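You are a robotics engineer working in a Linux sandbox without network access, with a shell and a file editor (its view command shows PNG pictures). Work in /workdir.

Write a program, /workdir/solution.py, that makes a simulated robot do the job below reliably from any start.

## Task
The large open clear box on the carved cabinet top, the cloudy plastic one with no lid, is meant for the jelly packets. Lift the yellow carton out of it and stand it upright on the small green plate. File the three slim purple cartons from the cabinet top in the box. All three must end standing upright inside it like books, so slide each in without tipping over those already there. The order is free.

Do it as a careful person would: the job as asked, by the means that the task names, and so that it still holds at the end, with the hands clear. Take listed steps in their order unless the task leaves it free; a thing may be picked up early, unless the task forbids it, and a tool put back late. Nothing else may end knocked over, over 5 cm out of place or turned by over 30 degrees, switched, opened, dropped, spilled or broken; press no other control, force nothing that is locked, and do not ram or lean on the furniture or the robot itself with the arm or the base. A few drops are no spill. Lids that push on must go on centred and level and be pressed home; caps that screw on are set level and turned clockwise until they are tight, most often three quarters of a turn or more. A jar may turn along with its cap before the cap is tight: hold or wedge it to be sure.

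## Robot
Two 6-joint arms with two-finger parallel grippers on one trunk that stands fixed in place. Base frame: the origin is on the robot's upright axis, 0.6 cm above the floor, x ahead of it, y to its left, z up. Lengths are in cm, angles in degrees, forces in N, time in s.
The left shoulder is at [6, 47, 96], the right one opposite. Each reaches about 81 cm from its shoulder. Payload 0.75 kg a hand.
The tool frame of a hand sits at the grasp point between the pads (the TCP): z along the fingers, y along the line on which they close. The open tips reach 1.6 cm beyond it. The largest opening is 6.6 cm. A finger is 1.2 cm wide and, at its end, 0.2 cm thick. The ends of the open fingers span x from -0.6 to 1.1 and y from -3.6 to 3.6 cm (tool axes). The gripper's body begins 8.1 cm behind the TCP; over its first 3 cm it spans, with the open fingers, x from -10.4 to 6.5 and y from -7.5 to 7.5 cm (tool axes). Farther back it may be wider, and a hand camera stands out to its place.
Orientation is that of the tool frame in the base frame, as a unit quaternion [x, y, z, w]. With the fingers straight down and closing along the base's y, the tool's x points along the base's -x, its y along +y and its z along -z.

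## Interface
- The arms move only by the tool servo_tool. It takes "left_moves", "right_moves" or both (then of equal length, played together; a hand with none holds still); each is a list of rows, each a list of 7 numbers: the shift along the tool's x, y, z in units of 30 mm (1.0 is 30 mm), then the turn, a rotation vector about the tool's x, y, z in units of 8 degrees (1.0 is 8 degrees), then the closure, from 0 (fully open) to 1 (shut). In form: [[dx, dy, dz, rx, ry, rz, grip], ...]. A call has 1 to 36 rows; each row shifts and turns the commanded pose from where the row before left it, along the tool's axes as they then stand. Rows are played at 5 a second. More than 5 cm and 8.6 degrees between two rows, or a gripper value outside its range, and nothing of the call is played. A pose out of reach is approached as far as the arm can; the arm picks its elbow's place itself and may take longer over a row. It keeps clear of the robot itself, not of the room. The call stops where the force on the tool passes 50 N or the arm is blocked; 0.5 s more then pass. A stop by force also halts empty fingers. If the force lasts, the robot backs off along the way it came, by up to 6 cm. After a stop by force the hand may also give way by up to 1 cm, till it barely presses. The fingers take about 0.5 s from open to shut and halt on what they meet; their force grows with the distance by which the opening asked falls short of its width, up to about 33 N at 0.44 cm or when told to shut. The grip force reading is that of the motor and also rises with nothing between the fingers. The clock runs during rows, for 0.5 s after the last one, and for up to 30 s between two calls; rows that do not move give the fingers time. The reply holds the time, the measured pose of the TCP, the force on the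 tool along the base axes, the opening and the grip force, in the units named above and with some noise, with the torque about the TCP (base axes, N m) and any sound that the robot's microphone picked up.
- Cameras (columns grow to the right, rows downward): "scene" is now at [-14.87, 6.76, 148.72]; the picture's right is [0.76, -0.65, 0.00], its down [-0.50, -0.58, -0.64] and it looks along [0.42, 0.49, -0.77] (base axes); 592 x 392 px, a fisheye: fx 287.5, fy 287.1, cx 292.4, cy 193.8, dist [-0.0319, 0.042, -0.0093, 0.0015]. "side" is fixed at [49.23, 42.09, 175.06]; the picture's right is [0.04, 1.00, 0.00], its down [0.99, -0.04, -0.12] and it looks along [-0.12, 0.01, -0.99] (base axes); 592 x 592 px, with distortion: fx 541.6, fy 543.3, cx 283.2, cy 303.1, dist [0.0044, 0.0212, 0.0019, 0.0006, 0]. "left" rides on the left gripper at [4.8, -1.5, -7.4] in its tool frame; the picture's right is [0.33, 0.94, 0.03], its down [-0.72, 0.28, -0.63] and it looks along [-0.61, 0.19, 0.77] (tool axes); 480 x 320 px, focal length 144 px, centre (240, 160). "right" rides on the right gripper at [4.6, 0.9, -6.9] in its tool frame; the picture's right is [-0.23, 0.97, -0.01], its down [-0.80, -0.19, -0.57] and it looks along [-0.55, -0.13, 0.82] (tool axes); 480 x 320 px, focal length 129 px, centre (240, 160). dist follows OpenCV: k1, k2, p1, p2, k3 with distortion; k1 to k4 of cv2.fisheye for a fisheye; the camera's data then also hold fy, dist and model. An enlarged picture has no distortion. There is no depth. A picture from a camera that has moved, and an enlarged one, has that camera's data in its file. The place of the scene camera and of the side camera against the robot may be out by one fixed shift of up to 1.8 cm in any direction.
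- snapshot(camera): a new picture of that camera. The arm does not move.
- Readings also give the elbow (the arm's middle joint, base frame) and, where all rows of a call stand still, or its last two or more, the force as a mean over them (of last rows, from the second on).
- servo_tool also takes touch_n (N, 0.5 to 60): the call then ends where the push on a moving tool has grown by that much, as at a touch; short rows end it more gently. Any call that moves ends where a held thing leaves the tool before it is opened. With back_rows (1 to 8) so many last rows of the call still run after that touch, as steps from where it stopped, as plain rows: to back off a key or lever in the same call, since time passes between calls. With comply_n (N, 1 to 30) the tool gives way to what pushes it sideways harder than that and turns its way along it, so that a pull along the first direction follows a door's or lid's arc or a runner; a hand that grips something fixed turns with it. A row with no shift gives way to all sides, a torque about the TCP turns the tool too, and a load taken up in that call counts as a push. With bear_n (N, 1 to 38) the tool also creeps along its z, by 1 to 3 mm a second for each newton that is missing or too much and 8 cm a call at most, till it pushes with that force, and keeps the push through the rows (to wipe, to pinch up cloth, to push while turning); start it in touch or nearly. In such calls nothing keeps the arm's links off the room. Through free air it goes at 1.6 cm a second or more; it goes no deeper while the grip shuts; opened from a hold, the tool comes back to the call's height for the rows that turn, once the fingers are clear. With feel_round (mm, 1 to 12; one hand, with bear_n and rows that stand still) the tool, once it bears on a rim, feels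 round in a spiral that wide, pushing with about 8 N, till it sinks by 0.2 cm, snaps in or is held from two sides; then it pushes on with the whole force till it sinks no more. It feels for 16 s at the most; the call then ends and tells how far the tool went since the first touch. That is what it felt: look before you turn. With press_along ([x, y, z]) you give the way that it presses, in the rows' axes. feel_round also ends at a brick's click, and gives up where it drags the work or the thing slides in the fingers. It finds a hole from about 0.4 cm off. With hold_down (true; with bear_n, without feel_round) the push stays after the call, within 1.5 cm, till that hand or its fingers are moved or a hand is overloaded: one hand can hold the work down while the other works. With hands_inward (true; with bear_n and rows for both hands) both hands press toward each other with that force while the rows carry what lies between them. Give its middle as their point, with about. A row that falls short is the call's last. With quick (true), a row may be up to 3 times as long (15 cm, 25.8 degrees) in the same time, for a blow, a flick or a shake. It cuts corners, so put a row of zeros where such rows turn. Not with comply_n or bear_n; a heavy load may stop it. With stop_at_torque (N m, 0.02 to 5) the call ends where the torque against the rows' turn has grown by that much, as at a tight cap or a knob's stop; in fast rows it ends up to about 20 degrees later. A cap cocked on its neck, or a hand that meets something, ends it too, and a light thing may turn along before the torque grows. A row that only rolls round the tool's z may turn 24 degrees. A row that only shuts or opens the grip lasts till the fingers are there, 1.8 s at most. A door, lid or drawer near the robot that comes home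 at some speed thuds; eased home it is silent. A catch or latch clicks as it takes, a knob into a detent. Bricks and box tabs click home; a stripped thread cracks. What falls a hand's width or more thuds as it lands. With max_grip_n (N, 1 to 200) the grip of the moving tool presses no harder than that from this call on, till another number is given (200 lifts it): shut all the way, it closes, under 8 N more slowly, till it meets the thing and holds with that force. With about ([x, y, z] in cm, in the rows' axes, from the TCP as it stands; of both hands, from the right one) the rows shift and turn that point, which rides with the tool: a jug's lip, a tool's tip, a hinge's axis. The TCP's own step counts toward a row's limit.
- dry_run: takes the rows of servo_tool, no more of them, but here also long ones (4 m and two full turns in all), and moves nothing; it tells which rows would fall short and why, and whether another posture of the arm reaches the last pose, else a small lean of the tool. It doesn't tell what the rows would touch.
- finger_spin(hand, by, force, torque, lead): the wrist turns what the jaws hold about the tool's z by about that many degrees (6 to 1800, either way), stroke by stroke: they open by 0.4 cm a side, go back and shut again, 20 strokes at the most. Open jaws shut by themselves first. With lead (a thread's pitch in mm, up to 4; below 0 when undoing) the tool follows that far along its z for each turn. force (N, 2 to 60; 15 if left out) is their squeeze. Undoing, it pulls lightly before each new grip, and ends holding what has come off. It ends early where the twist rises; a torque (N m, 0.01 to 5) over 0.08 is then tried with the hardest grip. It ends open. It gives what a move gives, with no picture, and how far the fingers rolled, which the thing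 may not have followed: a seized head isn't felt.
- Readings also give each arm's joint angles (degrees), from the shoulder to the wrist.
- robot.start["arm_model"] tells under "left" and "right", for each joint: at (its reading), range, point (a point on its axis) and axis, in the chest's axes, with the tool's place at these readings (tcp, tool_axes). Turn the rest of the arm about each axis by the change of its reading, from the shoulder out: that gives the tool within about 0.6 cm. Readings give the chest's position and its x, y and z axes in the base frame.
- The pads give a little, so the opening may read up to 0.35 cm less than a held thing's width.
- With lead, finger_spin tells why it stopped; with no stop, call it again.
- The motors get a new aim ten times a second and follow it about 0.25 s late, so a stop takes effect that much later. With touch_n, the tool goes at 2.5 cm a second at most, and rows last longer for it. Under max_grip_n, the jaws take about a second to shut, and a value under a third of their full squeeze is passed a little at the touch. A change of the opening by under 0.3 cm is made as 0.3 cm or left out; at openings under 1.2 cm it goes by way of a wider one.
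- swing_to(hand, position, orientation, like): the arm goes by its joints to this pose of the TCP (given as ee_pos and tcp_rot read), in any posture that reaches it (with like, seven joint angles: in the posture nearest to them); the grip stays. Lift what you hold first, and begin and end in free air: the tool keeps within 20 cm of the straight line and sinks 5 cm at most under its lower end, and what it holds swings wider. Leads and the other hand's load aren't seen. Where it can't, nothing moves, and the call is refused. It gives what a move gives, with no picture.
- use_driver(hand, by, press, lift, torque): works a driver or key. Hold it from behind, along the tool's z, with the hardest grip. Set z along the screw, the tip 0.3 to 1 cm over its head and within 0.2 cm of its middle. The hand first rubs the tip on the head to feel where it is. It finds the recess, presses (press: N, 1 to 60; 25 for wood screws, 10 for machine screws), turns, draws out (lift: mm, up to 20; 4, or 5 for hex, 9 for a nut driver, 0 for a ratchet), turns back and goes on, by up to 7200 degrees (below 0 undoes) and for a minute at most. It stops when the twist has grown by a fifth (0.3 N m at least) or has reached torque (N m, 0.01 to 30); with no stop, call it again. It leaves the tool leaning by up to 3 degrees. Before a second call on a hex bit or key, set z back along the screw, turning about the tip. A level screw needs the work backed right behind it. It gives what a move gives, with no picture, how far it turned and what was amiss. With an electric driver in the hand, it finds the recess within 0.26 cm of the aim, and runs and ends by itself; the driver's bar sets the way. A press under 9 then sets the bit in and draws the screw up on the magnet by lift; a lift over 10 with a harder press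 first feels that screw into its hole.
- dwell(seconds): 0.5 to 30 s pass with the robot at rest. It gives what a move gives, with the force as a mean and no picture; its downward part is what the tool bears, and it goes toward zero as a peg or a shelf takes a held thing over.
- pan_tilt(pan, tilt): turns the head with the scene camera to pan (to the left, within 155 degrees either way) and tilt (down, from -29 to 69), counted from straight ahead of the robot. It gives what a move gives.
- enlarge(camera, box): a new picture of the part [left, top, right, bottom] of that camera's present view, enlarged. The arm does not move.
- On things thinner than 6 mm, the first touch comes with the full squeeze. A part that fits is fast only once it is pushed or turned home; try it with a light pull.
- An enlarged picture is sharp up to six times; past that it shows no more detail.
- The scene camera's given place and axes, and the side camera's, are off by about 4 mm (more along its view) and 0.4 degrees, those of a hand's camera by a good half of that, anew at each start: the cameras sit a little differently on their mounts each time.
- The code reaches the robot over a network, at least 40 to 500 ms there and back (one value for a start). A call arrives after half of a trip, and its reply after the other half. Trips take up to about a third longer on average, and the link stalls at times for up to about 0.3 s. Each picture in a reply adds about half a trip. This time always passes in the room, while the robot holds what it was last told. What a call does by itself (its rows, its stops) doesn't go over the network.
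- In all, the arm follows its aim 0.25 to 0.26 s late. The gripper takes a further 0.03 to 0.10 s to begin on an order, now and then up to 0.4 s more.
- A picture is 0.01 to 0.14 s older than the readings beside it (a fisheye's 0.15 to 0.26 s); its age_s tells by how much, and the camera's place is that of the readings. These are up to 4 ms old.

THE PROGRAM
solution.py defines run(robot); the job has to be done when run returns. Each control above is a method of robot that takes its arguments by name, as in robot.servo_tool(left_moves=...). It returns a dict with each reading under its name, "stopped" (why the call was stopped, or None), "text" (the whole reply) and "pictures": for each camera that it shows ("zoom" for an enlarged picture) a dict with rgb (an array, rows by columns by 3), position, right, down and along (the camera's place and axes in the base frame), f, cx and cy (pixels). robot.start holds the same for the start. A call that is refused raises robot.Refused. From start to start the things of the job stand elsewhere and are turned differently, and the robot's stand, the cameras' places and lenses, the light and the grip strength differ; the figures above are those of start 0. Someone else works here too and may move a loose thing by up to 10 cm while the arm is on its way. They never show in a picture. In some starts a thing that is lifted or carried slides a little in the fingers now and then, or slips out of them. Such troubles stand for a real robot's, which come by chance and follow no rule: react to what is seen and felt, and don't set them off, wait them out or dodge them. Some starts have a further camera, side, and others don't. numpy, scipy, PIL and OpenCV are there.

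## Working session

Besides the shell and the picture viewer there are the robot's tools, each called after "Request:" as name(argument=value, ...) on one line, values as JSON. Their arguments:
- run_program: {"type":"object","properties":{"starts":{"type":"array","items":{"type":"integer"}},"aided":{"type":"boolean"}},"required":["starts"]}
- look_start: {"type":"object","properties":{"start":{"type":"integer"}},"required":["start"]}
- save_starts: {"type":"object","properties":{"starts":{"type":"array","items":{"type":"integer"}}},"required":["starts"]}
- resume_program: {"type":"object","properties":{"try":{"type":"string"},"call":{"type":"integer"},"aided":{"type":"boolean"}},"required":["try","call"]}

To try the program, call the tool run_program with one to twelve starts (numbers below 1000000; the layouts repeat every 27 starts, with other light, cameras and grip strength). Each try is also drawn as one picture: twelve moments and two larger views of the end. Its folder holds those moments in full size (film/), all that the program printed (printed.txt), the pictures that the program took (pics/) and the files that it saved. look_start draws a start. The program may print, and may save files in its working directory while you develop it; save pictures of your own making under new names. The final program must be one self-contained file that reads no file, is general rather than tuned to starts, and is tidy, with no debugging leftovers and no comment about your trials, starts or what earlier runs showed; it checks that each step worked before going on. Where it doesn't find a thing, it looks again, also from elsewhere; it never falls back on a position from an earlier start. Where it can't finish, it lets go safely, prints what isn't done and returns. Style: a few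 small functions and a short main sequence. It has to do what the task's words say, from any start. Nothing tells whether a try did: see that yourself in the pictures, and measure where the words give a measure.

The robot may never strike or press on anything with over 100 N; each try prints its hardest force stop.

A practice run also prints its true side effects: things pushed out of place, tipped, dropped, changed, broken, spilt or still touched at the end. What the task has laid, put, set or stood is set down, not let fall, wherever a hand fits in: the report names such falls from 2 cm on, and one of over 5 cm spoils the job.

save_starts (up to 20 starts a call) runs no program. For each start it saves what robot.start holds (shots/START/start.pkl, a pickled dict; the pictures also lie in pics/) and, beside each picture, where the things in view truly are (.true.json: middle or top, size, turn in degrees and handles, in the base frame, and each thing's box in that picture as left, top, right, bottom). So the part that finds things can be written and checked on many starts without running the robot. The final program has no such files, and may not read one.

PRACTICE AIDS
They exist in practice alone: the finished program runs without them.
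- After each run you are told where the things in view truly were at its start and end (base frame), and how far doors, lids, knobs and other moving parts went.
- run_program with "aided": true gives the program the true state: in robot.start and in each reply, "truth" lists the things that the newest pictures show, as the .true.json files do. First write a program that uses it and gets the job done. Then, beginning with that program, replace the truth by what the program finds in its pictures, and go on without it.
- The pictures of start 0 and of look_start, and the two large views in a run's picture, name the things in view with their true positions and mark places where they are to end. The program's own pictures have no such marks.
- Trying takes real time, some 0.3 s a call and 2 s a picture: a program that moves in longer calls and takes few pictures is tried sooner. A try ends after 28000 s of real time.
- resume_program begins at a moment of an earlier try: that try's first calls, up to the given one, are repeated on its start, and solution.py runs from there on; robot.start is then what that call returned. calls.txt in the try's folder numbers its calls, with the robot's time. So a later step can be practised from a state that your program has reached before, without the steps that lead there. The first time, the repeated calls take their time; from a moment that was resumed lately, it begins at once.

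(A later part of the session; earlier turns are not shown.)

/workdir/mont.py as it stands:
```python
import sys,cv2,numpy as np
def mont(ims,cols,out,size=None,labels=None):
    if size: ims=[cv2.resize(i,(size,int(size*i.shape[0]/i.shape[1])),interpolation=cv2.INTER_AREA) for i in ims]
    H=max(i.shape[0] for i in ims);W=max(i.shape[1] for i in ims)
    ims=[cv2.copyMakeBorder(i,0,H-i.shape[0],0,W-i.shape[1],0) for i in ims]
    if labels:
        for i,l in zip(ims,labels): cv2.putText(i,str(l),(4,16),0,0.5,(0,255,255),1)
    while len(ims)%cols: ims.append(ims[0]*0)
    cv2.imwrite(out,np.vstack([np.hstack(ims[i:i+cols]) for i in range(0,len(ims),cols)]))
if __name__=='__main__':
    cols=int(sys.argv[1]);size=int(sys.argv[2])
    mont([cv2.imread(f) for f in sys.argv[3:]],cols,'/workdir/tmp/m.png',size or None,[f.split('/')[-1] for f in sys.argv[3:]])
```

```bash
cd /workdir && cat src/e_plan.py
```

```text
# ---------------------------------------------------------------- planning

PITCHES = np.arange(-10.0, 56, 5)
ROLLS = np.arange(-20.0, 21, 4)
TRANSFER_COST = 6


def grasp_of(carton, pitch, roll=0.0):
    """The hand's pose in the carton's frame; a leaning hand takes hold nearer its own end."""
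    back, depth = 0.3 * carton.size[0] * np.sin(np.radians(pitch)), 0.24 * carton.size[2] - 0.6
    return frame([-back, 0, -depth], tool_turn(0, roll, pitch))


def finger_balls(opening):
    """Balls (x, y, z, radius) along the outside of the wedge-shaped fingers."""
    along = np.array([0, 1.5, 3, 4.5, 6.5])
    return np.vstack([np.column_stack([x * (0.6 + 0.36 * along), y * (opening / 2 + 0.2 + 0.41 * along),
                                       1.6 - along, 0 * along]) for x, y in grid([-1, 1], [-1, 1])])


def foot_of(carton):
    return grid([-0.5, 0, 0.5], [-0.5, 0.5], [-1]) * carton.size


def clearances(room, things, points, radii=0.0):
    """How far each set of balls stays from the things, from the wall and from the bystanders."""
    nearest = np.min([thing.distance(points) for thing in [DECK, *things]], axis=0)
    return [(gap - radii).min(-1) for gap in (nearest, room.local(points)[..., 1], room.from_bystanders(points))]


def short_of(wanted, value):
    return np.maximum(wanted - value, 0) ** 2


def hand_cost(arm, poses, opening, room, things):
    """How awkward each pose is for an arm: stretched, twisted or close to something; infinite if out of reach."""
    cost = np.full(len(poses), np.inf)
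    able = (arm.spare_reach(poses) > 0) & (abs(arm.twist(poses)) < 150) & (norm(arm.wrist(poses)[:, :2]) > 12)
    poses = poses[able]
    if len(poses):
        forearm = arm.shoulder + 12 * UP + (arm.wrist(poses) - 12 * UP)[:, None] * [[0.85], [0.7]]
        balls = np.concatenate([carry(poses, arm.body[:, :3]), forearm], axis=1)
        near, wall, bystander = clearances(room, things, balls, np.append(arm.body[:, 3], [3.5, 3.5]))
        fingers = clearances(room, things, carry(poses, finger_balls(opening)[:, :3]))
        cost[able] = (short_of(2, arm.spare_reach(poses)) / 4 + short_of(0, arm.spare_reach(raised(poses, 13))) / 8
                      + (arm.twist(poses) / 100) ** 4 + 2 * short_of(1.8, near) + 2 * short_of(2.5, wall)
                      + 0.5 * short_of(3.5, bystander) + 4 * short_of(0.8, fingers[0]) + 0.5 * short_of(2, fingers[2]))
    return cost


def pick_costs(arms, carton, stands, room, things, rolls=ROLLS):
    """The cost of taking a carton from each of the stands, by [arm, pitch, stand, roll]."""
    return np.array([[hand_cost(arm, (stands[:, None] @ grasp_of(carton, pitch, rolls)).reshape(-1, 4, 4),
                                carton.size[1] + 2.4, room, things).reshape(len(stands), len(rolls))
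                      + (rolls / 7) ** 2 + ((pitch - 12) / 25) ** 2 + short_of(pitch, 35) / 150
                      for pitch in PITCHES] for arm in arms])


def place_costs(arms, carton, goal, room, things):
    """The cost of bringing a carton to each of a goal's stands, by [arm, pitch, stand]."""
    return np.array([[hand_cost(arm, goal.stands @ grasp_of(carton, pitch), carton.size[1] + 1, room, things)
                      for pitch in PITCHES] for arm in arms]) + goal.costs + TRANSFER_COST


def both_ways(carton):
    return upright(carton.top, carton.yaw + np.array([0, 180]))


@dataclass
class Goal:
    """A place for a carton: the ways to stand there, what each costs in room and neatness, and what stands there now."""
    stands: np.ndarray
    costs: np.ndarray
    occupant: Thing = None


@dataclass
class Transfer:
    carton: Thing
    arm: Arm
    pitch: float
    roll: float
    stand: np.ndarray
    cost: float
    goal: Goal


def on_plate(scene, carton):
    top = np.append(scene.plate.top[:2], scene.level + FLOOR["plate"] + carton.size[2])
    stands = upright(top, np.arange(0.0, 360, 10))
    feet = carry(stands, foot_of(carton))
    return Goal(stands, sum((short_of(9, other.beside(feet).min(-1)) / 12 for other in scene.purple), np.zeros(len(stands))))


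def in_box(scene, carton):
    """The three places of the row, across the box and evenly between its ends and the cartons already there."""
    box = scene.box
    filed = sorted(filter(box.holds, scene.purple), key=lambda other: other.top @ box.pose[:3, 0])
    places = [(other.top - box.top) @ box.pose[:3, 0] for other in filed]
    end = box.size[0] / 2 + carton.size[1] / 2
    taken = min(combinations((1, 2, 3), len(filed)), key=lambda slots: norm((np.array(slots) - 2) * end / 2 - places))
    shift, skew, way = grid([-1.4, -0.7, 0, 0.7, 1.4], np.arange(-12, 13, 4), [90, 270]).T
    height = scene.level + FLOOR["box"] + carton.size[2] - box.top[2]
    for slot in (1, 2, 3):
        along, occupant = np.interp(slot, [0, *taken, 4], [-end, *places, end]), dict(zip(taken, filed)).get(slot)
        stands = box.pose @ upright(np.column_stack(np.broadcast_arrays(along, shift, height)), way + skew)
        gap = clearances(scene.room, scene.without(carton, occupant), carry(stands, foot_of(carton)))[0]
        yield Goal(stands, (skew / 4) ** 2 + (shift / 1.6) ** 2 + 4 * short_of(1.6, gap), occupant)


def stopovers(scene, carton):
    """Ways to stand for a while, each followed by its reverse: on the open top, or for the yellow carton in the box."""
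    room, (first, last, front) = scene.room, scene.room.sure
    x, y, yaw, way = grid(np.arange(first + 4, last - 4, 2.0), np.arange(front - 4, 6, -1.5),
                          np.arange(0, 180, 15), [0, 180]).T
    stands = room.pose @ upright(np.column_stack(np.broadcast_arrays(x, y, carton.size[2])), yaw + way)
    feet = carry(stands, foot_of(carton))
    gaps = [room.from_bystanders(feet + UP), room.local(feet)[..., 1]]
    for thing in [DECK, *scene.without(carton)]:
        inside = thing.kind == "box" and carton.kind == "yellow" and thing.beside(stands[:, :3, 3]) < 0
        stands[:, 2, 3] += inside * FLOOR["box"]
        gaps.append((thing.beside(feet).T * np.where(inside, -1, 1)).T)
    gap = np.min(gaps, axis=(0, 2))
    free = (gap > 1.8) & (room.local(feet)[..., 1].max(1) < front - 1) & (norm(stands[:, :3, 3] - carton.top) < 60)
    return Goal(stands[free], short_of(4.5, gap[free]) / 3)


def via_stopover(scene, carton, finishes):
    """The stopovers' stands, and for each finish the cost by [arm, pitch, stand] of setting down and going on."""
    stops, others = stopovers(scene, carton), scene.without(carton)
    down = place_costs(scene.arms, carton, stops, scene.room, others)
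    up = pick_costs(scene.arms, carton, stops.stands, scene.room, others, ROLLS[1::2]).min(-1)
    onward = [(up + finish[..., None]).min((0, 1)).reshape(-1, 2).min(1).repeat(2) for finish in finishes]
    return stops.stands, [down + cost for cost in onward]


def transfers(scene, carton, picks=None):
    """The best first transfer of a carton toward each of its goals."""
    if picks is None:
        picks = pick_costs(scene.arms, carton, both_ways(carton), scene.room, scene.without(carton))

    def cheapest(goal, stands, costs):
        total = costs + picks.min((2, 3))[..., None]
        arm, pitch, stand = np.unravel_index(total.argmin(), total.shape)
        way, roll = np.unravel_index(picks[arm, pitch].argmin(), picks.shape[2:])
        return Transfer(replace(carton, yaw=carton.yaw + 180 * way), scene.arms[arm], PITCHES[pitch], ROLLS[roll],
                        stands[stand], 0 if goal.occupant is carton else total.min(), goal)

    goals = [on_plate(scene, carton)] if carton.kind == "yellow" else list(in_box(scene, carton))
    direct = [place_costs(scene.arms, carton, goal, scene.room, scene.without(carton, goal.occupant)) for goal in goals]
    best = [cheapest(goal, goal.stands, costs) for goal, costs in zip(goals, direct)]
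    if max(transfer.cost for transfer in best) > picks.min() + 2 * TRANSFER_COST:
        stands, relayed = via_stopover(scene, carton, [costs.min(2) for costs in direct])
        if len(stands):
            best = [min(transfer, cheapest(transfer.goal, stands, costs), key=lambda way: way.cost)
                    for transfer, costs in zip(best, relayed)]
    return best


def plan(scene, cartons):
    """The easiest transfer to a free place, of those that together take the cartons to their goals most cheaply."""
    table = [transfers(scene, carton) for carton in cartons]
    shares = ([row[goal] for row, goal in zip(table, order)] for order in permutations(range(len(table[0])), len(table)))
    dbg("plan", [[round(float(t.cost), 1) for t in row] for row in table])  #DBG
    return easiest(min(shares, key=lambda share: sum(min(transfer.cost, 1000) for transfer in share)))


def easiest(options):
    able = [transfer for transfer in options if np.isfinite(transfer.cost) and not transfer.goal.occupant]
    if not able:
        raise Trouble(f"the {options[0].carton.kind} carton or its place is out of reach")
    return min(able, key=lambda transfer: transfer.cost)


def route(scene, things, arm, goal):
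    """Poses that lead up, across at the lowest height that clears everything, and down to the goal."""
    start = arm.aim
    first, last = tool_angles(start), tool_angles(goal)
    swing = bearing(arm.wrist(goal)) + arm.twist(goal) - bearing(arm.wrist(start)) - arm.twist(start)
    last[0] = first[0] + swing + wrap(last[0] - first[0] - swing)
    balls = np.vstack([arm.body, finger_balls(arm.opening)])
    if arm.load is not None:
        balls = np.vstack([balls, np.pad(arm.load, ((0, 0), (0, 1)))])
    best = None, -np.inf
    for rise in range(0, 27, 2):
        ends = np.array([start[:3, 3], goal[:3, 3]])
        ends[:, 2] = np.maximum(ends[:, 2], ends[:, 2].min() + rise)
        count = int(max(norm(ends[1] - ends[0]) / 3.6, norm(last - first) / 6.5)) + 2
        poses = frame(np.linspace(*ends, count), tool_turn(*np.linspace(first, last, count).T))
        wall = clearances(scene.room, things, carry(poses, balls[:, :3]), balls[:, 3])[1]
        poses[:, :3, 3] += np.outer(np.maximum(np.linspace(*np.minimum(wall[[0, -1]], 5), count) - wall, 0),
                                    scene.room.pose[:3, 1])
        poses = np.array([arm.leaned(pose) for pose in poses])
        near, _, bystander = clearances(scene.room, things, carry(poses, balls[:, :3]), balls[:, 3])
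        merit = min(near.min(), 4.5) + min(bystander.min(), 4.5) - 0.08 * rise
        if merit > best[1]:
            best = poses, merit
    return [*best[0], arm.leaned(goal)]
```

```bash
cd /workdir && cat src/f_job.py src/z_dbg.py build.py sm.py lg.py
```

```text
# ---------------------------------------------------------------- the scene

def around(place, radius):
    return lambda tops: norm(tops[:, :2] - place[:2]) < radius


class Scene:
    """What is known of the cabinet top, in the frame in which the hands are read."""

    def __init__(self, robot):
        self.robot, self.arms = robot, [Arm(robot, "left"), Arm(robot, "right")]
        self.shift, self.level, self.sizes = np.zeros(3), None, dict(USUAL)
        self.head = self.overview = self.room = self.box = self.plate = self.yellow = None
        self.purple = []

    def without(self, *cartons):
        things = filter(None, [self.box, self.plate, self.yellow, *self.purple])
        return [thing for thing in things if not any(carton and carton.top is thing.top for carton in cartons)]

    def turn_head(self, pan):
        self.robot.pan_tilt(pan=float(pan), tilt=50)
        self.head = self.robot.snapshot(camera="scene")["pictures"]["scene"]

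    def enlarge(self, angles, span, white=None):
        """The head camera's view around a direction; both are in radians from its axis."""
        middle = np.array([self.head["cx"], self.head["cy"]]) + np.multiply(angles, self.head["f"])
        corners = middle + np.outer([-1, 1], [1, 0.5]) * span * self.head["f"]
        box = np.clip(corners, 0, self.head["rgb"].shape[1::-1]).astype(int).ravel().tolist()
        return View(self.robot.enlarge(camera="scene", box=box)["pictures"]["zoom"], self.shift, white)

    def close_up(self, place, radius):
        local = self.overview.axes @ (place - self.overview.eye)
        angles = unit(local[:2]) * np.arctan2(norm(local[:2]), local[2])
        return self.enlarge(angles, radius / norm(local), self.overview.white)

    def face_work(self):
        """Turns the head to the yellow carton, and guesses the cabinet's height from how large the cartons look."""
        heights, nearby = np.arange(56.0, 104, 4), around(np.array([45, 0]), 85)
        for pan in (10, 45, -30, 80, -65):
            self.turn_head(pan)
            found = find(self.enlarge([0, 0], 0.66), "yellow", USUAL["yellow"], heights, nearby, 0.05)
            if found:
                self.turn_head(bearing(found[0].top - self.head["position"]) * 0.85 + 0.15 * pan)
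                self.overview = self.enlarge([0, 0], 0.66)
                purple = find(self.overview, "purple", USUAL["purple"], found[0].top[2] - np.arange(0, 12, 3), nearby, 0.05)
                if purple:
                    return self.take_measure(purple[0])
        raise Trouble("the cartons are not in view")

    def take_measure(self, carton):
        carton, _ = refine(self.close_up(carton.top - 4 * UP, 16), carton, 0.06)
        scale = (carton.size / USUAL["purple"])[[0, 0, 2]]
        self.sizes = {kind: size * scale for kind, size in USUAL.items()} | {"purple": carton.size}
        self.level = carton.top[2] - carton.size[2]
        self.rescale(1 / scale[1:].mean(), np.zeros(3))

    def rescale(self, factor, shift):
        """Stretches the scene about the head camera, which can't tell distances by itself, and shifts both."""
        eye = self.overview.eye
        self.level = eye[2] + (self.level - eye[2]) * factor + shift[2]
        self.sizes = {kind: size * factor for kind, size in self.sizes.items()}
        self.shift, self.overview.eye, self.room = self.shift + shift, eye + shift, None

    def on_top(self, tops):
        if self.room is None:
            return norm(tops[:, :2] - self.overview.onto(self.overview.centre[None], self.level)[0, :2]) < 70
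        x, y, _ = self.room.local(tops).T
        return (x > self.room.ends[0] - 15) & (x < self.room.ends[1] + 15) & (y > 0) & (y < self.room.sure[2] + 10)

    def gather(self, view):
        """Adds those things that the picture shows and that are still missing."""
        def seek(kind, floor=0.0, stretch=0.0, allowed=self.on_top):
            return find(view, kind, self.sizes[kind], [self.level + floor + self.sizes[kind][2]], allowed, stretch)

        self.yellow = self.yellow or next(iter(seek("yellow", FLOOR["box"])), None)
        self.box = self.box or next(iter(seek("box", stretch=0.02)), None)
        self.plate = self.plate or next(iter(seek("plate", stretch=0.04)), None)
        for carton in seek("purple"):
            if len(self.purple) < 3 and (view is self.overview or all(norm(carton.top - other.top) > 4 for other in self.purple)):
                self.purple.append(carton)

    def survey(self, fresh=True):
        """Finds everything anew in the head camera's view; the arms should be at rest."""
        if fresh:
            self.overview = self.enlarge([0, 0], 0.66)
        self.box, self.plate, self.yellow, self.purple = None, None, None, []
        self.gather(self.overview)
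        if not self.without():
            raise Trouble("nothing of the job is in view")
        for carton in filter(None, [self.yellow, *self.purple]):
            floor = sum(FLOOR[base.kind] for base in (self.box, self.plate) if base and base.holds(carton))
            carton.top = self.overview.onto(self.overview.project(carton.top)[None], self.level + floor + carton.size[2])[0]
        self.room = Room(self.overview, self.level, self.without())
        dbg_scene(self)  #DBG

    def missing(self):
        found = {"the box": self.box, "the plate": self.plate, "the yellow carton": self.yellow,
                 "a purple carton": len(self.purple) == 3}
        return [name for name, thing in found.items() if not thing]

    def look_round(self):
        """Looks for what the head camera doesn't show with the hand cameras, from over the cabinet's front."""
        first, last = self.room.ends
        for x in np.linspace(last - 20, first + 20, 4):
            place = carry(self.room.pose, np.array([[x, 24, TALLEST + 6]]))[0]
            arm = min(self.arms, key=lambda arm: norm(place - arm.shoulder))
            pose = frame(place, tool_turn(bearing(place - arm.shoulder), 0, 0))
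            if self.missing() and arm.spare_reach(pose) > -8 and norm(arm.wrist(pose)[:2]) > 20:
                travel(self, arm, pose)
                self.gather(arm.look())
                travel(self, arm, arm.rest)

    def left_to_do(self):
        """The cartons to see to next: the yellow one until it is on the plate, then the purple ones."""
        if self.yellow and self.plate and norm(self.yellow.top[:2] - self.plate.top[:2]) > 2.5:
            return [self.yellow]
        if not self.box or (self.yellow and self.box.holds(self.yellow)) or all(map(self.box.holds, self.purple)):
            return []
        return self.purple

    def changed(self, view, place, carried):
        """Whether wood has come or gone near a place since the survey, apart from the robot and what it has carried."""
        points = grid(np.arange(-20, 20, 0.4), np.arange(-20, 20, 0.4), [0]).reshape(100, 100, 3) + [*place[:2], self.level]
        before, now = (ndimage.uniform_filter(seen.match("wood", points), 2) for seen in (self.overview, view))
        masked = sum(sample((seen.cover(carried, 2.5) | own_body(seen)) * 1.0, seen.project(points), 1.0)
                     + ndimage.maximum_filter(seen.match("robot", points), 3) for seen in (self.overview, view)) > 0.4
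        change = ndimage.binary_opening((abs(before - now) > 0.7) & ~masked, np.ones((2, 2)))
        dbg("changed", change.sum())  #DBG
        return change.sum() > 25


# ---------------------------------------------------------------- measuring a carton

def sight(arm, carton, radius, rise):
    """Finds a standing carton near its known place with the hand camera.

    Gives it, and the turn by which the hand truly stands off its reading."""
    view, tcp = arm.look(), arm.pose[:3, 3]
    dbg_log("sight", arm.pose, vars(carton), radius, rise)  #DBG

    def attempt(guess):
        swing = wrap(2 * (guess.yaw - carton.yaw)) / 2

        def model(by):
            return about(tcp, -by[3:]) @ upright(guess.top + by[:3], carton.yaw + swing), carton.size

        by, found, hidden = fit(view, carton.kind, model, [2, 2, 2, 3, 3, 8], (0.9, 0.6, 0.35, 0.2))
        offset = np.append(by[3:5], np.clip(0.8 * (by[5] - swing), -4, 4))
        pose = about(tcp, offset) @ model(by)[0]
        quality = likeness(view, carton.kind, carton.size, model(by)[0]) + found / max(1 - hidden, 0.3)
        quality -= 0.3 * norm(pose[:3, 3] - carton.top) / radius
        dbg("  sight", pose[:3, 3] - carton.top, swing - by[5], by[3:5], "q", quality, found, hidden)  #DBG
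        return quality, replace(carton, top=pose[:3, 3], yaw=bearing(pose[:3, 0])), offset

    guesses = search(view, carton.kind, carton.size, carton.top[2] + np.arange(-rise, rise + 0.1), around(carton.top, radius))
    quality, seen, offset = max(map(attempt, [carton, *islice(guesses, 4)]), key=lambda result: result[0])
    if quality < 0.9:
        raise Trouble(f"the {carton.kind} carton is not where it was")
    dbg_sight(seen, offset, quality)  #DBG
    return seen, offset


def check_hold(arm, carton, grasp):
    """The hand's pose in the frame of the held carton as the hand camera shows it, for the carton may have slid."""
    if not -0.7 < arm.opening - carton.size[1] < 1.2:
        arm.load = None
        raise Trouble(f"the {arm.side} hand doesn't hold the {carton.kind} carton")
    view = arm.look()
    dbg_log("hold", arm.pose, vars(carton), grasp)  #DBG

    def attempt(slide):
        def model(by):
            return arm.pose @ np.linalg.inv(grasp) @ about(grasp[:3, 3], by[3:]) @ frame(by[:3] - slide * UP), carton.size

        by, found, hidden = fit(view, carton.kind, model, [0.5, 0.1, 1, 0.3, 2, 0.3], (0.8, 0.6, 0.35, 0.2))
        return found / max(1 - hidden, 0.5) - 0.03 * abs(by[2] - slide), model(by)[0]

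    quality, pose = max(map(attempt, np.arange(-1.2, 5, 1.2)), key=lambda result: result[0])
    if quality > 0.3:
        seen = np.linalg.inv(pose) @ arm.pose
        grasp = frame(seen[:3, 3] * [1, 0, 1], tool_turn(0, 0, tool_angles(seen)[2]))
    arm.load = carry(np.linalg.inv(grasp), foot_of(carton))
    dbg_look(arm, "HOLD", -grasp[:3, 3], tool_angles(grasp)[2], "q", quality)  #DBG
    return grasp


def seen_hanging(view, carton, hand, grasp):
    """The pose of a held carton as the head camera shows it, or as the arm reads it if too little of it shows."""
    def model(by):
        return hand @ np.linalg.inv(grasp) @ frame(by[:3]) @ about(grasp[:3, 3], by[3:]), carton.size

    dbg_log("hang", hand, vars(carton), grasp, view.eye, view.white)  #DBG
    by, found, hidden = fit(view, carton.kind, model, [0.3, 0.6, 0.3, 3, 1, 2], (1.6, 0.9, 0.5, 0.25))
    dbg_hang(model(0 * by)[0], model(by)[0], carton, by, found, hidden)  #DBG
    return model(by * (found > max(0.1, 0.6 * (1 - hidden)) and abs(by[3:]).max() < 12))[0]


# ---------------------------------------------------------------- handling

def travel(scene, arm, goal, carried=None):
    arm.follow(route(scene, scene.without(carried), arm, goal), 4.2)


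def rise(arm, height):
    arm.follow([arm.leaned(raised(arm.aim, part)) for part in np.linspace(0, height, 8)[1:]], 2.5)


def gauge(scene, height, doubt):
    """Settles the scene's distance from the head camera by looking at the yellow carton with a hand camera too."""
    for _ in range(3):
        carton = scene.yellow or scene.purple[0]
        arm = min(scene.arms, key=lambda arm: norm(carton.top - arm.shoulder))
        ahead = unit(unit((carton.top - arm.shoulder) * [1, 1, 0]) - scene.room.pose[:3, 1])
        travel(scene, arm, frame(carton.top + height * UP - (3 + 0.5 * height) * ahead, tool_turn(bearing(ahead), 0, 15)))
        with suppress(Trouble):
            seen, offset = sight(arm, carton, doubt + 4, doubt)
            camera = carry(about(arm.pose[:3, 3], offset) @ arm.pose, arm.camera[None])[0]
            baseline, apparent = camera - scene.overview.eye, carton.top - scene.overview.eye - (seen.top - camera)
            factor = baseline @ apparent / (apparent @ apparent)
            dbg("gauge", factor, baseline - factor * apparent, scene.level, scene.sizes["purple"] * factor, scene.sizes["yellow"] * factor)  #DBG
            if norm(baseline - factor * apparent) < 2 + doubt / 4:
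                scene.rescale(factor, baseline - factor * apparent)
                return scene.survey(fresh=False)
        look_again(scene)
    raise Trouble("the cameras don't agree on where the cartons are")


def look_again(scene, carried=None):
    for arm in scene.arms:
        if norm(arm.aim[:3, 3] - arm.rest[:3, 3]) > 1:
            travel(scene, arm, arm.rest, carried)
    scene.survey()


def pick(scene, transfer):
    """Takes hold of the carton and lifts it clear of the box's rim. Gives the hand's pose in the carton's frame."""
    arm, carton = transfer.arm, transfer.carton
    grasp = grasp_of(carton, transfer.pitch, transfer.roll)
    away = spin([transfer.roll, 0, 0]).apply([-0.15 - 0.7 * np.sin(np.radians(transfer.pitch)), 0, 1])
    crowded = any(thing.distance(carton.top) < 5 for thing in scene.without(carton))
    arm.closure = float(max(1 - (carton.size[1] + (2 if crowded else 3) + 0.05 * abs(transfer.roll)) / FULL_OPENING, 0))
    travel(scene, arm, carton.pose @ frame(away * (6 - grasp[2, 3])) @ grasp)
    for height, tries in ((3 - grasp[2, 3], 3), (0, 1)):
        seen, offset = sight(arm, carton, 3.5, 2)
        if norm(seen.top - carton.top) > (4 if height else 2) or abs(wrap(seen.yaw - carton.yaw)) > 12:
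            raise Trouble(f"the {carton.kind} carton has been moved")
        carton = replace(carton, top=seen.top)
        goal = seen.pose @ frame(away * height) @ grasp
        goal = about(goal[:3, 3], -offset) @ goal
        arm.steer(goal, tries)
    if arm.pose[2, 3] > goal[2, 3] + 1.8:
        raise Trouble(f"the fingers don't get round the {carton.kind} carton")
    if abs((goal[:3, 3] - arm.pose[:3, 3]) @ goal[:3, 1]) > 0.35:
        arm.steer(goal)
    dbg_look(arm)  #DBG
    arm.shut()
    grasp = check_hold(arm, carton, grasp_of(carton, transfer.pitch))
    rise(arm, scene.sizes["box"][2] + 3)
    return check_hold(arm, carton, grasp)


def carry_over(scene, transfer, grasp):
    """Carries the carton to above its stand, a new one if things have been moved.

    Gives the hand's pose that will put it on the stand."""
    arm, carton, stand = transfer.arm, transfer.carton, transfer.stand
    for _ in range(4):
        over_box = scene.box.beside(stand[:3, 3]) < 0
        travel(scene, arm, raised(stand @ grasp, 5 + (scene.box.size[2] - 1) * over_box), carton)
        grasp = check_hold(arm, carton, grasp)
        view = scene.close_up(stand[:3, 3] - 2 * UP, 24)
        hanging = seen_hanging(view, carton, arm.pose, grasp)
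        if not scene.changed(view, stand[:3, 3], [carton, replace(carton, top=hanging[:3, 3], yaw=bearing(hanging[:3, 0]))]):
            return stand @ np.linalg.inv(hanging) @ arm.pose
        look_again(scene, carton)
        if not (scene.box and scene.plate):
            raise Trouble("the box or the plate is out of sight")
        holding = np.where(np.outer([other is arm for other in scene.arms], PITCHES == transfer.pitch), 0, np.inf)
        stand = easiest(transfers(scene, carton, holding[..., None, None])).stand
    raise Trouble(f"there is no place for the {carton.kind} carton")


def set_down(scene, arm, carton, goal):
    """Lowers the carton until something bears it, lets go and draws the hand straight up."""
    arm.steer(raised(goal, arm.pose[2, 3] - goal[2, 3] - 1), 3)
    height, free = arm.pose[2, 3] - goal[2, 3], arm.held_up()
    while arm.held_up() < free + 1:
        if height < -3:
            raise Trouble(f"nothing bears the {carton.kind} carton")
        step = np.clip(height - 2, 0.7, 3.5)
        if height > 2.4:
            arm.steer(raised(goal, height - step))
        else:
            arm.follow([raised(arm.aim, -step)], 1)
        height, free = arm.pose[2, 3] - goal[2, 3], min(free + 0.15 * step, arm.held_up())
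        dbg("  push", height, arm.held_up() - free)  #DBG
    dbg("  contact", arm.pose[:3, 3] - goal[:3, 3])  #DBG
    dbg_look(arm)  #DBG
    if height > 6:
        raise Trouble(f"something is in the {carton.kind} carton's way")
    arm.relax(0.4 * (arm.held_up() - free))
    arm.open(carton.size[1] + (1.4 if scene.box.beside(goal[:3, 3]) < 0 else 2.4))
    rise(arm, 10)


def run(robot):
    scene = Scene(robot)
    for arm in scene.arms:
        arm.follow([arm.leaned(frame([-2, 0, 10]) @ arm.aim), arm.rest], 4.2)
    scene.face_work()
    scene.survey(fresh=False)
    gauge(scene, 20, 9)
    gauge(scene, 9, 3)
    for _ in range(14):
        look_again(scene)
        cartons = scene.left_to_do()
        if not cartons:
            break
        transfer = plan(scene, cartons)
        dbg("TRANSFER", transfer.carton.kind, transfer.carton.top, transfer.carton.yaw, transfer.arm.side, transfer.pitch, transfer.roll, "to", transfer.stand[:3, 3], bearing(transfer.stand[:3, 0]), transfer.cost)  #DBG
        try:
            set_down(scene, transfer.arm, transfer.carton, carry_over(scene, transfer, pick(scene, transfer)))
        except Trouble as trouble:
            print("TROUBLE", trouble)
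            if transfer.arm.load is not None:
                return
            transfer.arm.open(max(transfer.arm.opening, transfer.carton.size[1] + 1.4))
            rise(transfer.arm, 8)
    print("missing", scene.missing(), "left", len(scene.left_to_do()))


# ================= debugging =================
import pickle, time, traceback
np.set_printoptions(precision=2, suppress=True, linewidth=250)
LOG, STATE = [], {"truth": None, "n": 0, "t": 0}


OUT = open("dbg.txt", "w", buffering=1)
_print = print


def print(*a):
    _print(*a)
    _print(*a, file=OUT)


def dbg(*a):
    _print(*[round(float(x), 2) if isinstance(x, (float, np.floating)) else x for x in a], file=OUT)


NAMES = {"purple": "jelly", "yellow": "dried mango", "box": "food box", "plate": "small plate"}


def true_of(kind, top):
    c = [t for t in STATE["truth"] or [] if t["name"].startswith(NAMES[kind]) and len(t["size"]) == 3]
    if c:
        t = min(c, key=lambda t: norm(np.array(t["centre"]) + [0, 0, t["size"][2] / 2] - top))
        return np.array(t["centre"]) + [0, 0, t["size"][2] / 2], t["yaw"], t.get("tilt"), np.array(t["size"])


def dbg_scene(scene):
    out = []
    for th in scene.without():
        t = true_of(th.kind, th.top)
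        out.append(f"{th.kind[:3]} {th.top.round(1)} {th.yaw:.0f} q{getattr(th, 'quality', 0):.2f}" + (f" E{(th.top - t[0]).round(1)} {wrap(2 * (th.yaw - t[1])) / 2:.0f}" if t else ""))
    dbg("SCENE", f"#{STATE['n']}", " | ".join(out))
    LOG.append(("scene", STATE["n"], dict(things=[(t.kind, t.top, t.yaw, t.size) for t in scene.without()], shift=scene.shift, level=scene.level, sizes=scene.sizes), None))


def dbg_sight(th, offset, q):
    t = true_of(th.kind, th.top)
    dbg("  SIGHT", f"#{STATE['n']}", th.top, th.yaw, "off", offset, "q", q, *(("E", th.top - t[0], wrap(2 * (th.yaw - t[1])) / 2, "size", t[3]) if t else ()))


def dbg_log(name, *a):
    LOG.append((name, STATE["n"], a, None))


def dbg_move(arm, rows, reply):
    extra = [l for l in reply["text"].split("\n") if not l.startswith(("t:", "left_", "right_", "chest", "head", "left joints", "right joints"))]
    dbg("  mv", f"#{STATE['n']}", arm.side[0], len(rows), arm.pose[:3, 3], "lag", arm.pose[:3, 3] - arm.aim[:3, 3], "F", reply[f"{arm.side}_wrist_force"], arm.opening, reply["t"], reply["stopped"] or "", *extra)
    dbg_log("aim", arm.side, arm.aim, arm.pose, arm.load is not None, arm.order)


def dbg_look(arm, *a):
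    if STATE["truth"] is None:
        return dbg("  LOOK", f"#{STATE['n']}", *a) if a else None
    if not a:
        arm.robot.snapshot(camera=arm.side)
    c = [t for t in STATE["truth"] if t["name"][:5] in ("jelly", "dried")]
    if c:
        t = min(c, key=lambda t: norm(np.array(t["centre"]) - arm.pose[:3, 3]))
        yaw = tool_angles(arm.pose)[0]
        rel = (np.array(t["centre"]) + [0, 0, t["size"][2] / 2] - arm.pose[:3, 3]) @ upright([0, 0, 0], yaw)[:3, :3]
        dbg("  LOOK", f"#{STATE['n']}", "carton", t["centre"], "rel", rel, "yaw", wrap(2 * (t["yaw"] - yaw)) / 2, "tilt", t.get("tilt"), "foot", t["foot_top_z"], "hand", tool_angles(arm.pose).round(), *a)


def dbg_hang(expected, fitted, carton, *a):
    dbg("  hanging", f"#{STATE['n']}", *a)
    t = true_of(carton.kind, fitted[:3, 3])
    if t:
        mid = np.array([[0, 0, -carton.size[2] / 2]])
        c = t[0] - [0, 0, t[3][2] / 2]
        dbg("  HANG", f"#{STATE['n']}", "expE", carry(expected, mid)[0] - c, wrap(2 * (bearing(expected[:3, 0]) - t[1])) / 2, "fitE", carry(fitted, mid)[0] - c,
            wrap(2 * (bearing(fitted[:3, 0]) - t[1])) / 2, "tilt fit", np.degrees(np.arccos(fitted[2, 2])), "true", t[2])


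class Spy:
    def __init__(self, robot):
        self._robot, self.start, self.Refused = robot, robot.start, robot.Refused
        STATE["truth"] = robot.start.get("truth")

    def __getattr__(self, name):
        def call(**k):
            r = getattr(self._robot, name)(**k)
            STATE["n"] += 1
            if r.get("pictures"):
                STATE["truth"] = r.get("truth")
                for cam, p in r["pictures"].items():
                    p = dict(p)
                    p["rgb"] = cv2.imencode(".png", np.asarray(p["rgb"]))[1]
                    LOG.append((cam, STATE["n"], p, r.get("truth")))
            else:
                LOG.append((name, STATE["n"], {a: b for a, b in r.items() if a not in ("truth",)}, None))
            return r
        return call


_run = run


def run(robot):
    t0 = time.process_time()
    try:
        _run(Spy(robot))
    except Exception:
        print("CRASH", traceback.format_exc())
    dbg("cpu", round(time.process_time() - t0))
    pickle.dump(LOG, open("log.pkl", "wb"))
import sys,re
parts=['a_head','b_see','c_room','d_arm','e_plan','f_job']
s=''.join(open(f'src/{n}.py').read() for n in parts)
if 'final' in sys.argv:
    s=''.join(l for l in s.splitlines(True) if not l.rstrip().endswith('#DBG'))
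else:
    s+=open('src/z_dbg.py').read()
compile(s,'solution.py','exec')
open('solution.py','w').write(s)
print(len(s.splitlines()),'lines')
import re,sys,glob,pickle,numpy as np
def arr(s): return np.array([float(x) for x in s.replace(',',' ').split()])
for d in sorted(sum((glob.glob(f'runs/{a}*') for a in sys.argv[1:]),[]),key=lambda d:(d[:8],int(d.split('start')[1]))):
    L=pickle.load(open(d+'/log.pkl','rb'));prev={};mv=[]
    for l in L:
        for t in l[3] or []:
            if t['name'][:5] not in('jelly','dried') and 'centre' in t and 'yaw' in t:
                c=np.r_[t['centre'][:2],t['yaw']];p=prev.setdefault(t['name'],c)
                if np.hypot(*(c-p)[:2])>0.55 or abs((c-p+180)[2]%360-180)>3.5: mv.append(f"#{l[1]} {t['name'][-5:]}{(c-p).round(1).tolist()}");prev[t['name']]=c
    print('==',d[5:],*mv);cur=''
    for line in open(d+'/dbg.txt'):
        if m:=re.match(r'TRANSFER (\w+) .* (left|right) (\S+) (\S+) to.* (\S+)$',line):
            print(cur);cur=f' {m[1][0]}{m[2][0].upper()} p{float(m[3]):.0f} r{float(m[4]):.0f} c{float(m[5]):.0f}';k=0
        elif m:=re.match(r'  SIGHT #(\d+).* q (\S+)(?: E \[(.*?)\])?',line): cur+=f' S#{m[1]} q{float(m[2]):.1f}'+(f' z{arr(m[3])[2]:.1f}' if m[3] else '')
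        elif m:=re.match(r'  LOOK #(\d+).*HOLD \[(.*?)\] (\S+) q (\S+)',line): cur+=f' H{arr(m[2])[2]:.1f}/{float(m[3]):.0f}'+(f'(q{m[4]})' if float(m[4])<.5 else '')
        elif m:=re.match(r'  hanging #(\d+) \[.*\] (\S+) (\S+)',line): cur+=f' hang#{m[1]} f{m[2]}/{m[3]}'
        elif m:=re.match(r'  HANG.*tilt fit (\S+) true (\S+)',line): cur+=f' t{float(m[1]):.0f}/{m[2]}'
        elif m:=re.match(r'changed (\d+)',line): cur+=f' CH{m[1]}' if int(m[1]) else ''
        elif m:=re.match(r'  contact \[(.*?)\]',line): cur+=f' con{arr(m[1])[2]:.1f}';k=1
        elif (m:=re.match(r'  LOOK #(\d+).*tilt (\S+) foot \[(\S+),',line)) and k: cur+=f' #{m[1]} tilt{m[2]} foot{m[3]}';k=0
        elif m:=re.match(r'gauge (\S+) \[(.*?)\]',line): cur+=f' g{m[1]} {np.linalg.norm(arr(m[2])):.1f}'
        elif line.startswith('  mv'):
            if m:=re.match(r'  mv (#\d+) .*F \[.*?\] [\d.]+ [\d.]+ +([a-zA-Z].*)',line): cur+=f' <{m[1]} {m[2][:110]}>'
        elif not line.startswith(('  ','SCENE','plan','cpu','missing [] left 0')): cur+=' !!'+line.strip()[:150]
    print(cur)
import pickle,cv2,numpy as np,sys,glob
from mont import mont
def log(run):
    f=sorted(glob.glob(f'/workdir/runs/{run}/log.pkl'))[-1]
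    L=pickle.load(open(f,'rb'))
    for l in L:
        if l[0] in('left','right','zoom','scene','side') and 'rgb' in l[2]: l[2]['rgb']=cv2.imdecode(l[2]['rgb'],1)
    return L
def pics(L): return {l[1]:l for l in L if isinstance(l[2],dict) and 'rgb' in l[2]}
if __name__=='__main__':
    ims=[];lab=[]
    for a in sys.argv[3:]:
        if 'start' in a: P=pics(log(a));r=a
        else: ims.append(P[int(a)][2]['rgb'][...,::-1].copy());lab.append(r+' '+a)
    mont(ims,int(sys.argv[1]),'/workdir/tmp/m.png',int(sys.argv[2]) or None,lab)
```

```bash
cd /workdir && python3 sm.py 010_start6 | cut -c1-900 | head -30
```

```text
== 010_start6 #32 plate[0.8, 1.9, 4.0]
 S#11 q1.5 z0.8 g1.13 2.9 S#13 q1.9 z-2.3 g0.99 0.9
 yL p20 r0 c6 S#17 q1.8 z-1.1 S#19 q1.8 z-0.5 H4.7/20 H5.0/18 H5.0/18 hang#28 f0.5/0.49 t2/3 con2.0 #32 tilt0 foot76.4
 pL p20 r0 c7 S#39 q1.8 z-0.5 S#41 q2.0 z-0.6 H2.8/21 H2.8/20 H2.7/22 hang#50 f0.52/0.33 t2/3 con0.8 #59 tilt0 foot75.6
 pL p20 r4 c7 S#66 q1.8 z-0.2 S#68 q2.0 z-0.3 H2.8/21 H2.8/20 H2.8/20 hang#77 f0.69/0.31 t4/5 con1.1 #85 tilt0 foot75.6
 pL p20 r0 c36 S#92 q1.7 z-0.6 S#94 q1.9 z-0.5 H2.8/21 H2.8/21 H2.8/20 hang#103 f0.6/0.37 t2/1 con13.8 #106 tilt1 foot88.0 !!TROUBLE something is in the purple carton's way
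```

```bash
cd /workdir && python3 sm.py 010 | cut -c1-420 | head -120
```

```text
== 010_start3 #87 d box[0.6, -0.1, -1.0]
 S#11 q1.7 z-1.0 g1.01 2.5 S#13 q1.8 z-0.8 g1.0 1.2
 yL p15 r0 c6 S#17 q1.8 z-0.5 S#19 q2.0 z-0.4 H3.4/15 H3.4/15 H2.4/18 hang#28 f0.46/0.53 t3/3 con1.3 #33 tilt1 foot66.4
 pL p20 r0 c6 S#40 q1.9 z-0.4 S#42 q2.0 z-0.4 H2.1/23 H2.2/21 H2.1/21 hang#51 f0.59/0.39 t2/2 con0.4 #60 tilt0 foot65.2
 pL p20 r0 c6 S#67 q1.9 z-0.3 S#69 q2.0 z-0.2 H2.2/20 H2.1/20 H2.0/21 hang#78 f0.62/0.35 t1/1 con0.5 #87 tilt0 foot65.2
 pL p20 r0 c7 S#94 q1.9 z-0.3 S#96 q1.9 z-0.2 H2.3/20 H2.2/20 H2.2/20 hang#105 f0.61/0.36 t2/2 con0.3 #115 tilt0 foot65.2
== 010_start6 #32 plate[0.8, 1.9, 4.0]
 S#11 q1.5 z0.8 g1.13 2.9 S#13 q1.9 z-2.3 g0.99 0.9
 yL p20 r0 c6 S#17 q1.8 z-1.1 S#19 q1.8 z-0.5 H4.7/20 H5.0/18 H5.0/18 hang#28 f0.5/0.49 t2/3 con2.0 #32 tilt0 foot76.4
 pL p20 r0 c7 S#39 q1.8 z-0.5 S#41 q2.0 z-0.6 H2.8/21 H2.8/20 H2.7/22 hang#50 f0.52/0.33 t2/3 con0.8 #59 tilt0 foot75.6
 pL p20 r4 c7 S#66 q1.8 z-0.2 S#68 q2.0 z-0.3 H2.8/21 H2.8/20 H2.8/20 hang#77 f0.69/0.31 t4/5 con1.1 #85 tilt0 foot75.6
 pL p20 r0 c36 S#92 q1.7 z-0.6 S#94 q1.9 z-0.5 H2.8/21 H2.8/21 H2.8/20 hang#103 f0.6/0.37 t2/1 con13.8 #106 tilt1 foot88.0 !!TROUBLE something is in the purple carton's way
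== 010_start7 #90 d box[-0.2, -0.6, 1.0] #97 d box[-0.4, -0.6, 3.0]
 S#11 q1.6 z-0.9 g0.91 1.9 S#13 q1.5 z0.1 g1.02 1.1
 yL p15 r0 c6 S#17 q1.8 z-0.0 S#19 q1.9 z0.0 H3.2/16 H3.1/16 H3.2/16 hang#28 f0.62/0.34 t1/2 con0.5 #34 tilt0 foot63.8
 pL p25 r0 c10 S#41 q2.0 z0.1 S#44 q2.0 z0.1 H2.0/25 H2.1/25 H2.0/25 hang#53 f0.36/0.61 t2/2 con0.1 #63 tilt0 foot62.9
 pR p35 r0 c11 S#70 q1.8 z0.7 S#72 q1.9 z0.5 H2.0/35 H2.1/34 H2.0/35 hang#81 f0.4/0.6 t8/9 con0.8 #90 tilt0 foot62.9
 pL p35 r-8 c18 S#97 q1.8 z0.1 S#100 q1.7 z0.1 H2.1/36(q0.43) H2.0/36 H2.0/35 hang#109 f0.41/0.59 t9/10 con0.1 #119 tilt1 foot62.9
 pR p30 r0 c10 S#126 q1.8 z0.4 S#128 q2.0 z0.3 H2.0/31 H2.0/31 H2.1/31 hang#137 f0.47/0.53 t7/8 con0.9 #147 tilt1 foot62.9
== 010_start8
 S#11 q1.3 z-1.8 g0.94 1.2 S#13 q1.7 z-0.1 g1.0 0.2
 yL p20 r0 c6 S#17 q1.8 z0.0 S#19 q1.8 z0.2 H3.8/19 H3.6/20 <#27 left hand out of reach, approached as far as the arm can: row 13 (row 13: the arm can't take that pose from th> H3.7/20 hang#29 f0.76/0.21 t3/3 <#30 left hand out of reach, approached as far as the arm can: row 1 (row 1: the arm can't take that pose from this> <#31 left hand out of reach, approached as far as the arm can: row 1 (row 1: the arm can't tak
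== 010_start9
 S#11 q1.7 z1.1 g1.02 1.3 S#13 q1.5 z-0.3 g1.02 1.6
 yL p40 r-4 c8 S#17 q1.8 z0.4 S#19 q1.9 z0.6 H3.5/41 H3.4/42 H3.4/43 hang#28 f0.48/0.18 t10/2 CH56 H3.4/42 hang#33 f0.36/0.14 t12/1 CH61 H3.4/43 hang#38 f0.39/0.17 t10/0 CH61 H3.4/42 hang#43 f0.32/0.15 t13/0 CH59 !!TROUBLE there is no place for the yellow carton
== 010_start11
 S#11 q1.6 z-1.5 g0.97 2.2 <#12 left hand out of reach, approached as far as the arm can: row 17 (row 17: the arm would meet the other arm; sh> S#13 q1.6 z0.3 g0.99 1.0
 yL p30 r-4 c7 S#18 q1.8 z0.4 S#20 q1.7 z0.4 H3.3/29 H3.2/30 H3.2/31 hang#29 f0.76/0.24 t1/2 con0.3 #36 tilt2 foot66.7
 pL p20 r0 c8 S#43 q2.0 z0.6 S#46 q2.0 z0.3 H1.8/21 H1.8/20 H1.8/20 hang#55 f0.59/0.39 t2/3 con-0.5 #66 tilt0 foot66.0
 pR p20 r0 c9 S#73 q1.9 z0.5 S#76 q1.9 z-0.2 H2.0/21 H2.0/21 H2.0/20 hang#85 f0.64/0.33 t3/2 con-0.8 #96 tilt0 foot66.0
 pR p30 r0 c8 S#103 q1.9 z-0.1 S#105 q1.9 z0.1 H1.8/31 H1.8/31 H1.8/30 hang#114 f0.53/0.47 t2/1 con-0.9 #126 tilt0 foot66.0 !!missing ['the plate'] left 0
== 010_start12
 S#11 q1.7 z-0.3 g1.05 1.7 S#13 q1.7 z-0.6 g0.99 1.3
 yR p25 r0 c14 S#17 q1.8 z-0.3 S#19 q1.8 z-0.2 H3.7/25 H3.7/25 H3.6/25 hang#28 f0.64/0.21 t3/4 con0.6 #34 tilt0 foot66.9
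 yL p25 r0 c6 S#41 q2.0 z-0.1 S#43 q2.0 z-0.1 H3.7/24 H3.8/24 H3.8/23 hang#52 f0.74/0.25 t3/2 CH6 con0.1 #59 tilt1 foot68.1
 pR p15 r0 c6 S#66 q1.9 z0.1 S#68 q1.9 z0.2 H2.2/16 H2.3/16 H2.2/16 hang#77 f0.48/0.41 t3/3 con0.5 #87 tilt1 foot67.3
 pR p5 r0 c6 S#94 q1.8 z0.1 S#96 q1.9 z0.1 H2.2/5 H2.2/5 H2.2/5 hang#105 f0.73/0.19 t4/3 con0.5 #115 tilt2 foot67.3
 pR p0 r0 c7 S#122 q1.8 z0.2 S#125 q1.8 z0.2 H2.2/0 H2.2/0 H2.1/-0 hang#134 f0.58/0.26 t2/2 con0.3 #143 tilt0 foot67.3 !!missing ['the plate'] left 0
== 010_start13 #106 d box[-0.4, -2.4, 8.0] #126 d box[1.1, -1.2, 0.0] #163 d box[2.1, -1.3, 0.0]
 S#11 q1.6 z0.9 g1.06 1.2 S#13 q1.6 z-0.3 g0.99 1.0
 yL p10 r0 c6 S#17 q1.9 z-0.1 S#19 q1.9 z0.0 H3.5/11 H3.6/11 H3.5/11 hang#28 f0.69/0.28 t4/4 con0.5 #34 tilt1 foot73.5
 pL p-5 r-4 c7 S#41 q1.7 z0.5 S#43 q1.6 z0.2 H2.0/-3 H2.0/-3 H1.8/-4 hang#52 f0.72/0.21 t2/2 con-0.0 #62 tilt0 foot72.7
 pR p45 r0 c11 S#69 q1.8 z-0.3 S#72 q1.9 z-0.2 H2.1/46 H2.1/46 H2.1/46 hang#81 f0.3/0.7 t4/7 con0.6 #90 tilt4 foot73.6
 pL p55 r0 c34 S#97 q1.6 z0.2 S#99 q1.8 z0.1 !!TROUBLE the fingers don't get round the purple carton
 pL p55 r0 c25 S#106 q1.4 z0.2 S#108 q1.5 z0.1 !!TROUBLE the fingers don't get round the purple carton
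 pL p55 r0 c49 S#115 q1.5 z0.2 S#119 q1.5 z0.1 !!TROUBLE the fingers don't get round the purple carton
 pL p55 r0 c36 S#126 q1.1 z0.1 !!TROUBLE the purple carton is not where it was
 pL p55 r0 c37 S#136 q1.1 z0.3 !!TROUBLE the purple carton is not where it was
 pL p55 r0 c37 S#145 q0.9 z-1.0 !!TROUBLE the purple carton is not where it was
 pL p55 r0 c38 S#154 q1.2 z0.3 S#156 q1.5 z-0.0 !!TROUBLE the fingers don't get round the purple carton
 pR p20 r20 c27 S#163 q1.6 z-0.5 S#167 q1.7 z-0.6 H1.3/20(q0.3) H1.9/20 H1.8/20(q0.45) hang#177 f0.52/0.46 t9/10 con0.2 #184 tilt0 foot72.3
 pR p45 r0 c10 S#191 q1.8 z-0.5 S#194 q1.6 z-0.4 H1.8/46 H1.8/45 H1.7/45 hang#203 f0.34/0.62 t5/6 con-0.3 #215 tilt1 foot72.7
== 010_start14 #41 plate[-0.1, 0.8, 2.0] #121 d box[0.3, 0.5, -3.0]
 S#11 q1.5 z-1.0 g1.04 3.5 S#13 q1.6 z-0.9 g1.0 1.9
 yL p40 r-4 c8 S#17 q1.8 z0.1 S#20 q1.9 z0.2 H3.5/41 H3.4/41 H3.5/42 hang#29 f0.76/0.23 t5/5 <#33 left hand out of reach, approached as far as the arm can: row 2 (row 2: the arm can't take that pose from this> <#34 left hand out of reach, approached as far as the arm can: row 1 (row 1: the arm can't take that pose from this> <#35 left hand out of reach, approached as far as the arm can: row 1 (row 1: the arm can't ta
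 pR p15 r0 c6 S#43 q1.7 z-0.1 S#45 q1.8 z-0.0 H2.6/15 H0.4/16 H0.3/16 hang#54 f0.71/0.29 t2/2 con0.4 #64 tilt0 foot67.9
 pR p0 r0 c7 S#71 q1.8 z-0.1 S#73 q1.9 z-0.1 H2.2/0 H1.9/0 H1.8/-0 hang#82 f0.86/0.11 t3/3 con0.2 #92 tilt1 foot67.8
 pL p30 r-8 c11 S#99 q1.9 z-0.1 S#102 q2.0 z-0.1 H2.3/30 H2.2/33 H2.0/36 hang#112 f0.32/0.68 t9/11 con1.0 #121 tilt2 foot67.9
== 010_start15 #38 plate[0.5, 0.1, -4.0]
 S#11 q1.6 z-3.6 g0.98 3.1 S#13 q1.6 z-1.1 g0.99 2.4
 yL p30 r-4 c7 S#17 q1.6 z0.1 S#19 q1.7 z0.2 H3.5/30 H3.4/31 H3.4/31 hang#28 f0.77/0.21 t1/1 con1.1 #33 tilt1 foot62.9
 pR p15 r0 c6 S#40 q1.9 z-0.6 S#42 q2.0 z-0.5 H1.9/17 H1.9/16 H2.0/16 hang#51 f0.63/0.37 t2/2 con0.7 #61 tilt0 foot62.0
 pR p5 r0 c6 S#68 q1.9 z-0.6 S#70 q2.0 z-0.5 H2.2/5 H2.3/5 H2.2/5 hang#79 f0.73/0.25 t1/1 con0.9 #88 tilt0 foot62.0
 pL p15 r0 c9 S#95 q1.9 z-0.0 S#97 q2.0 z0.1 H1.7/16 H1.9/16 H1.8/16 hang#106 f0.65/0.35 t2/2 con0.9 #115 tilt0 foot62.0 !!missing ['the plate'] left 0
== 010_start16
 S#11 q1.7 z-1.0 g0.98 1.3 S#13 q1.8 z-0.5 g1.0 0.2
 yL p10 r0 c6 S#17 q1.9 z-0.2 S#19 q1.9 z-0.1 H3.3/10 H3.3/10 H3.3/10 hang#28 f0.53/0.44 t1/0 con1.1 #33 tilt0 foot68.4
 pL p15 r0 c6 S#40 q1.9 z-0.4 S#42 q1.9 z-0.4 H2.3/17 H2.3/17 H2.1/17 hang#51 f0.66/0.31 t1/1 con0.2 #60 tilt0 foot67.3
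 pL p5 r0 c7 S#67 q1.9 z-0.4 S#69 q2.0 z-0.5 H2.4/8 H2.3/6 H2.1/8 hang#78 f0.91/0.03 t4/3 con0.1 #87 tilt1 foot67.3
 pL p5 r-8 c10 S#94 q1.9 z-0.1 S#96 q1.9 z0.2 H1.7/6 H1.8/5 H1.7/5 hang#105 f0.7/0.2 t6/7 con0.1 #114 tilt0 foot67.3 !!missing ['the plate', 'the yellow carton'] left 0
== 010_start17
 S#11 q1.6 z-0.2 g1.04 1.4 S#13 q1.8 z-0.4 g1.0 1.0
 yL p10 r0 c6 S#17 q1.9 z-0.4 S#19 q1.9 z-0.2 H3.3/10 H3.3/10 H2.8/11 hang#28 f0.74/0.21 t4/4 con0.5 #34 tilt1 foot68.0
 pL p5 r0 c6 S#41 q1.8 z-0.1 S#43 q1.8 z-0.1 H2.1/6 <#48 stopped in row 6 (left hand): the held thing left the tool; the commanded pose is now the measured one stopped> !!TROUBLE the left arm stopped: stopped in row 6 (left hand): the held thing left the tool; the commanded pose is now the measured one
```

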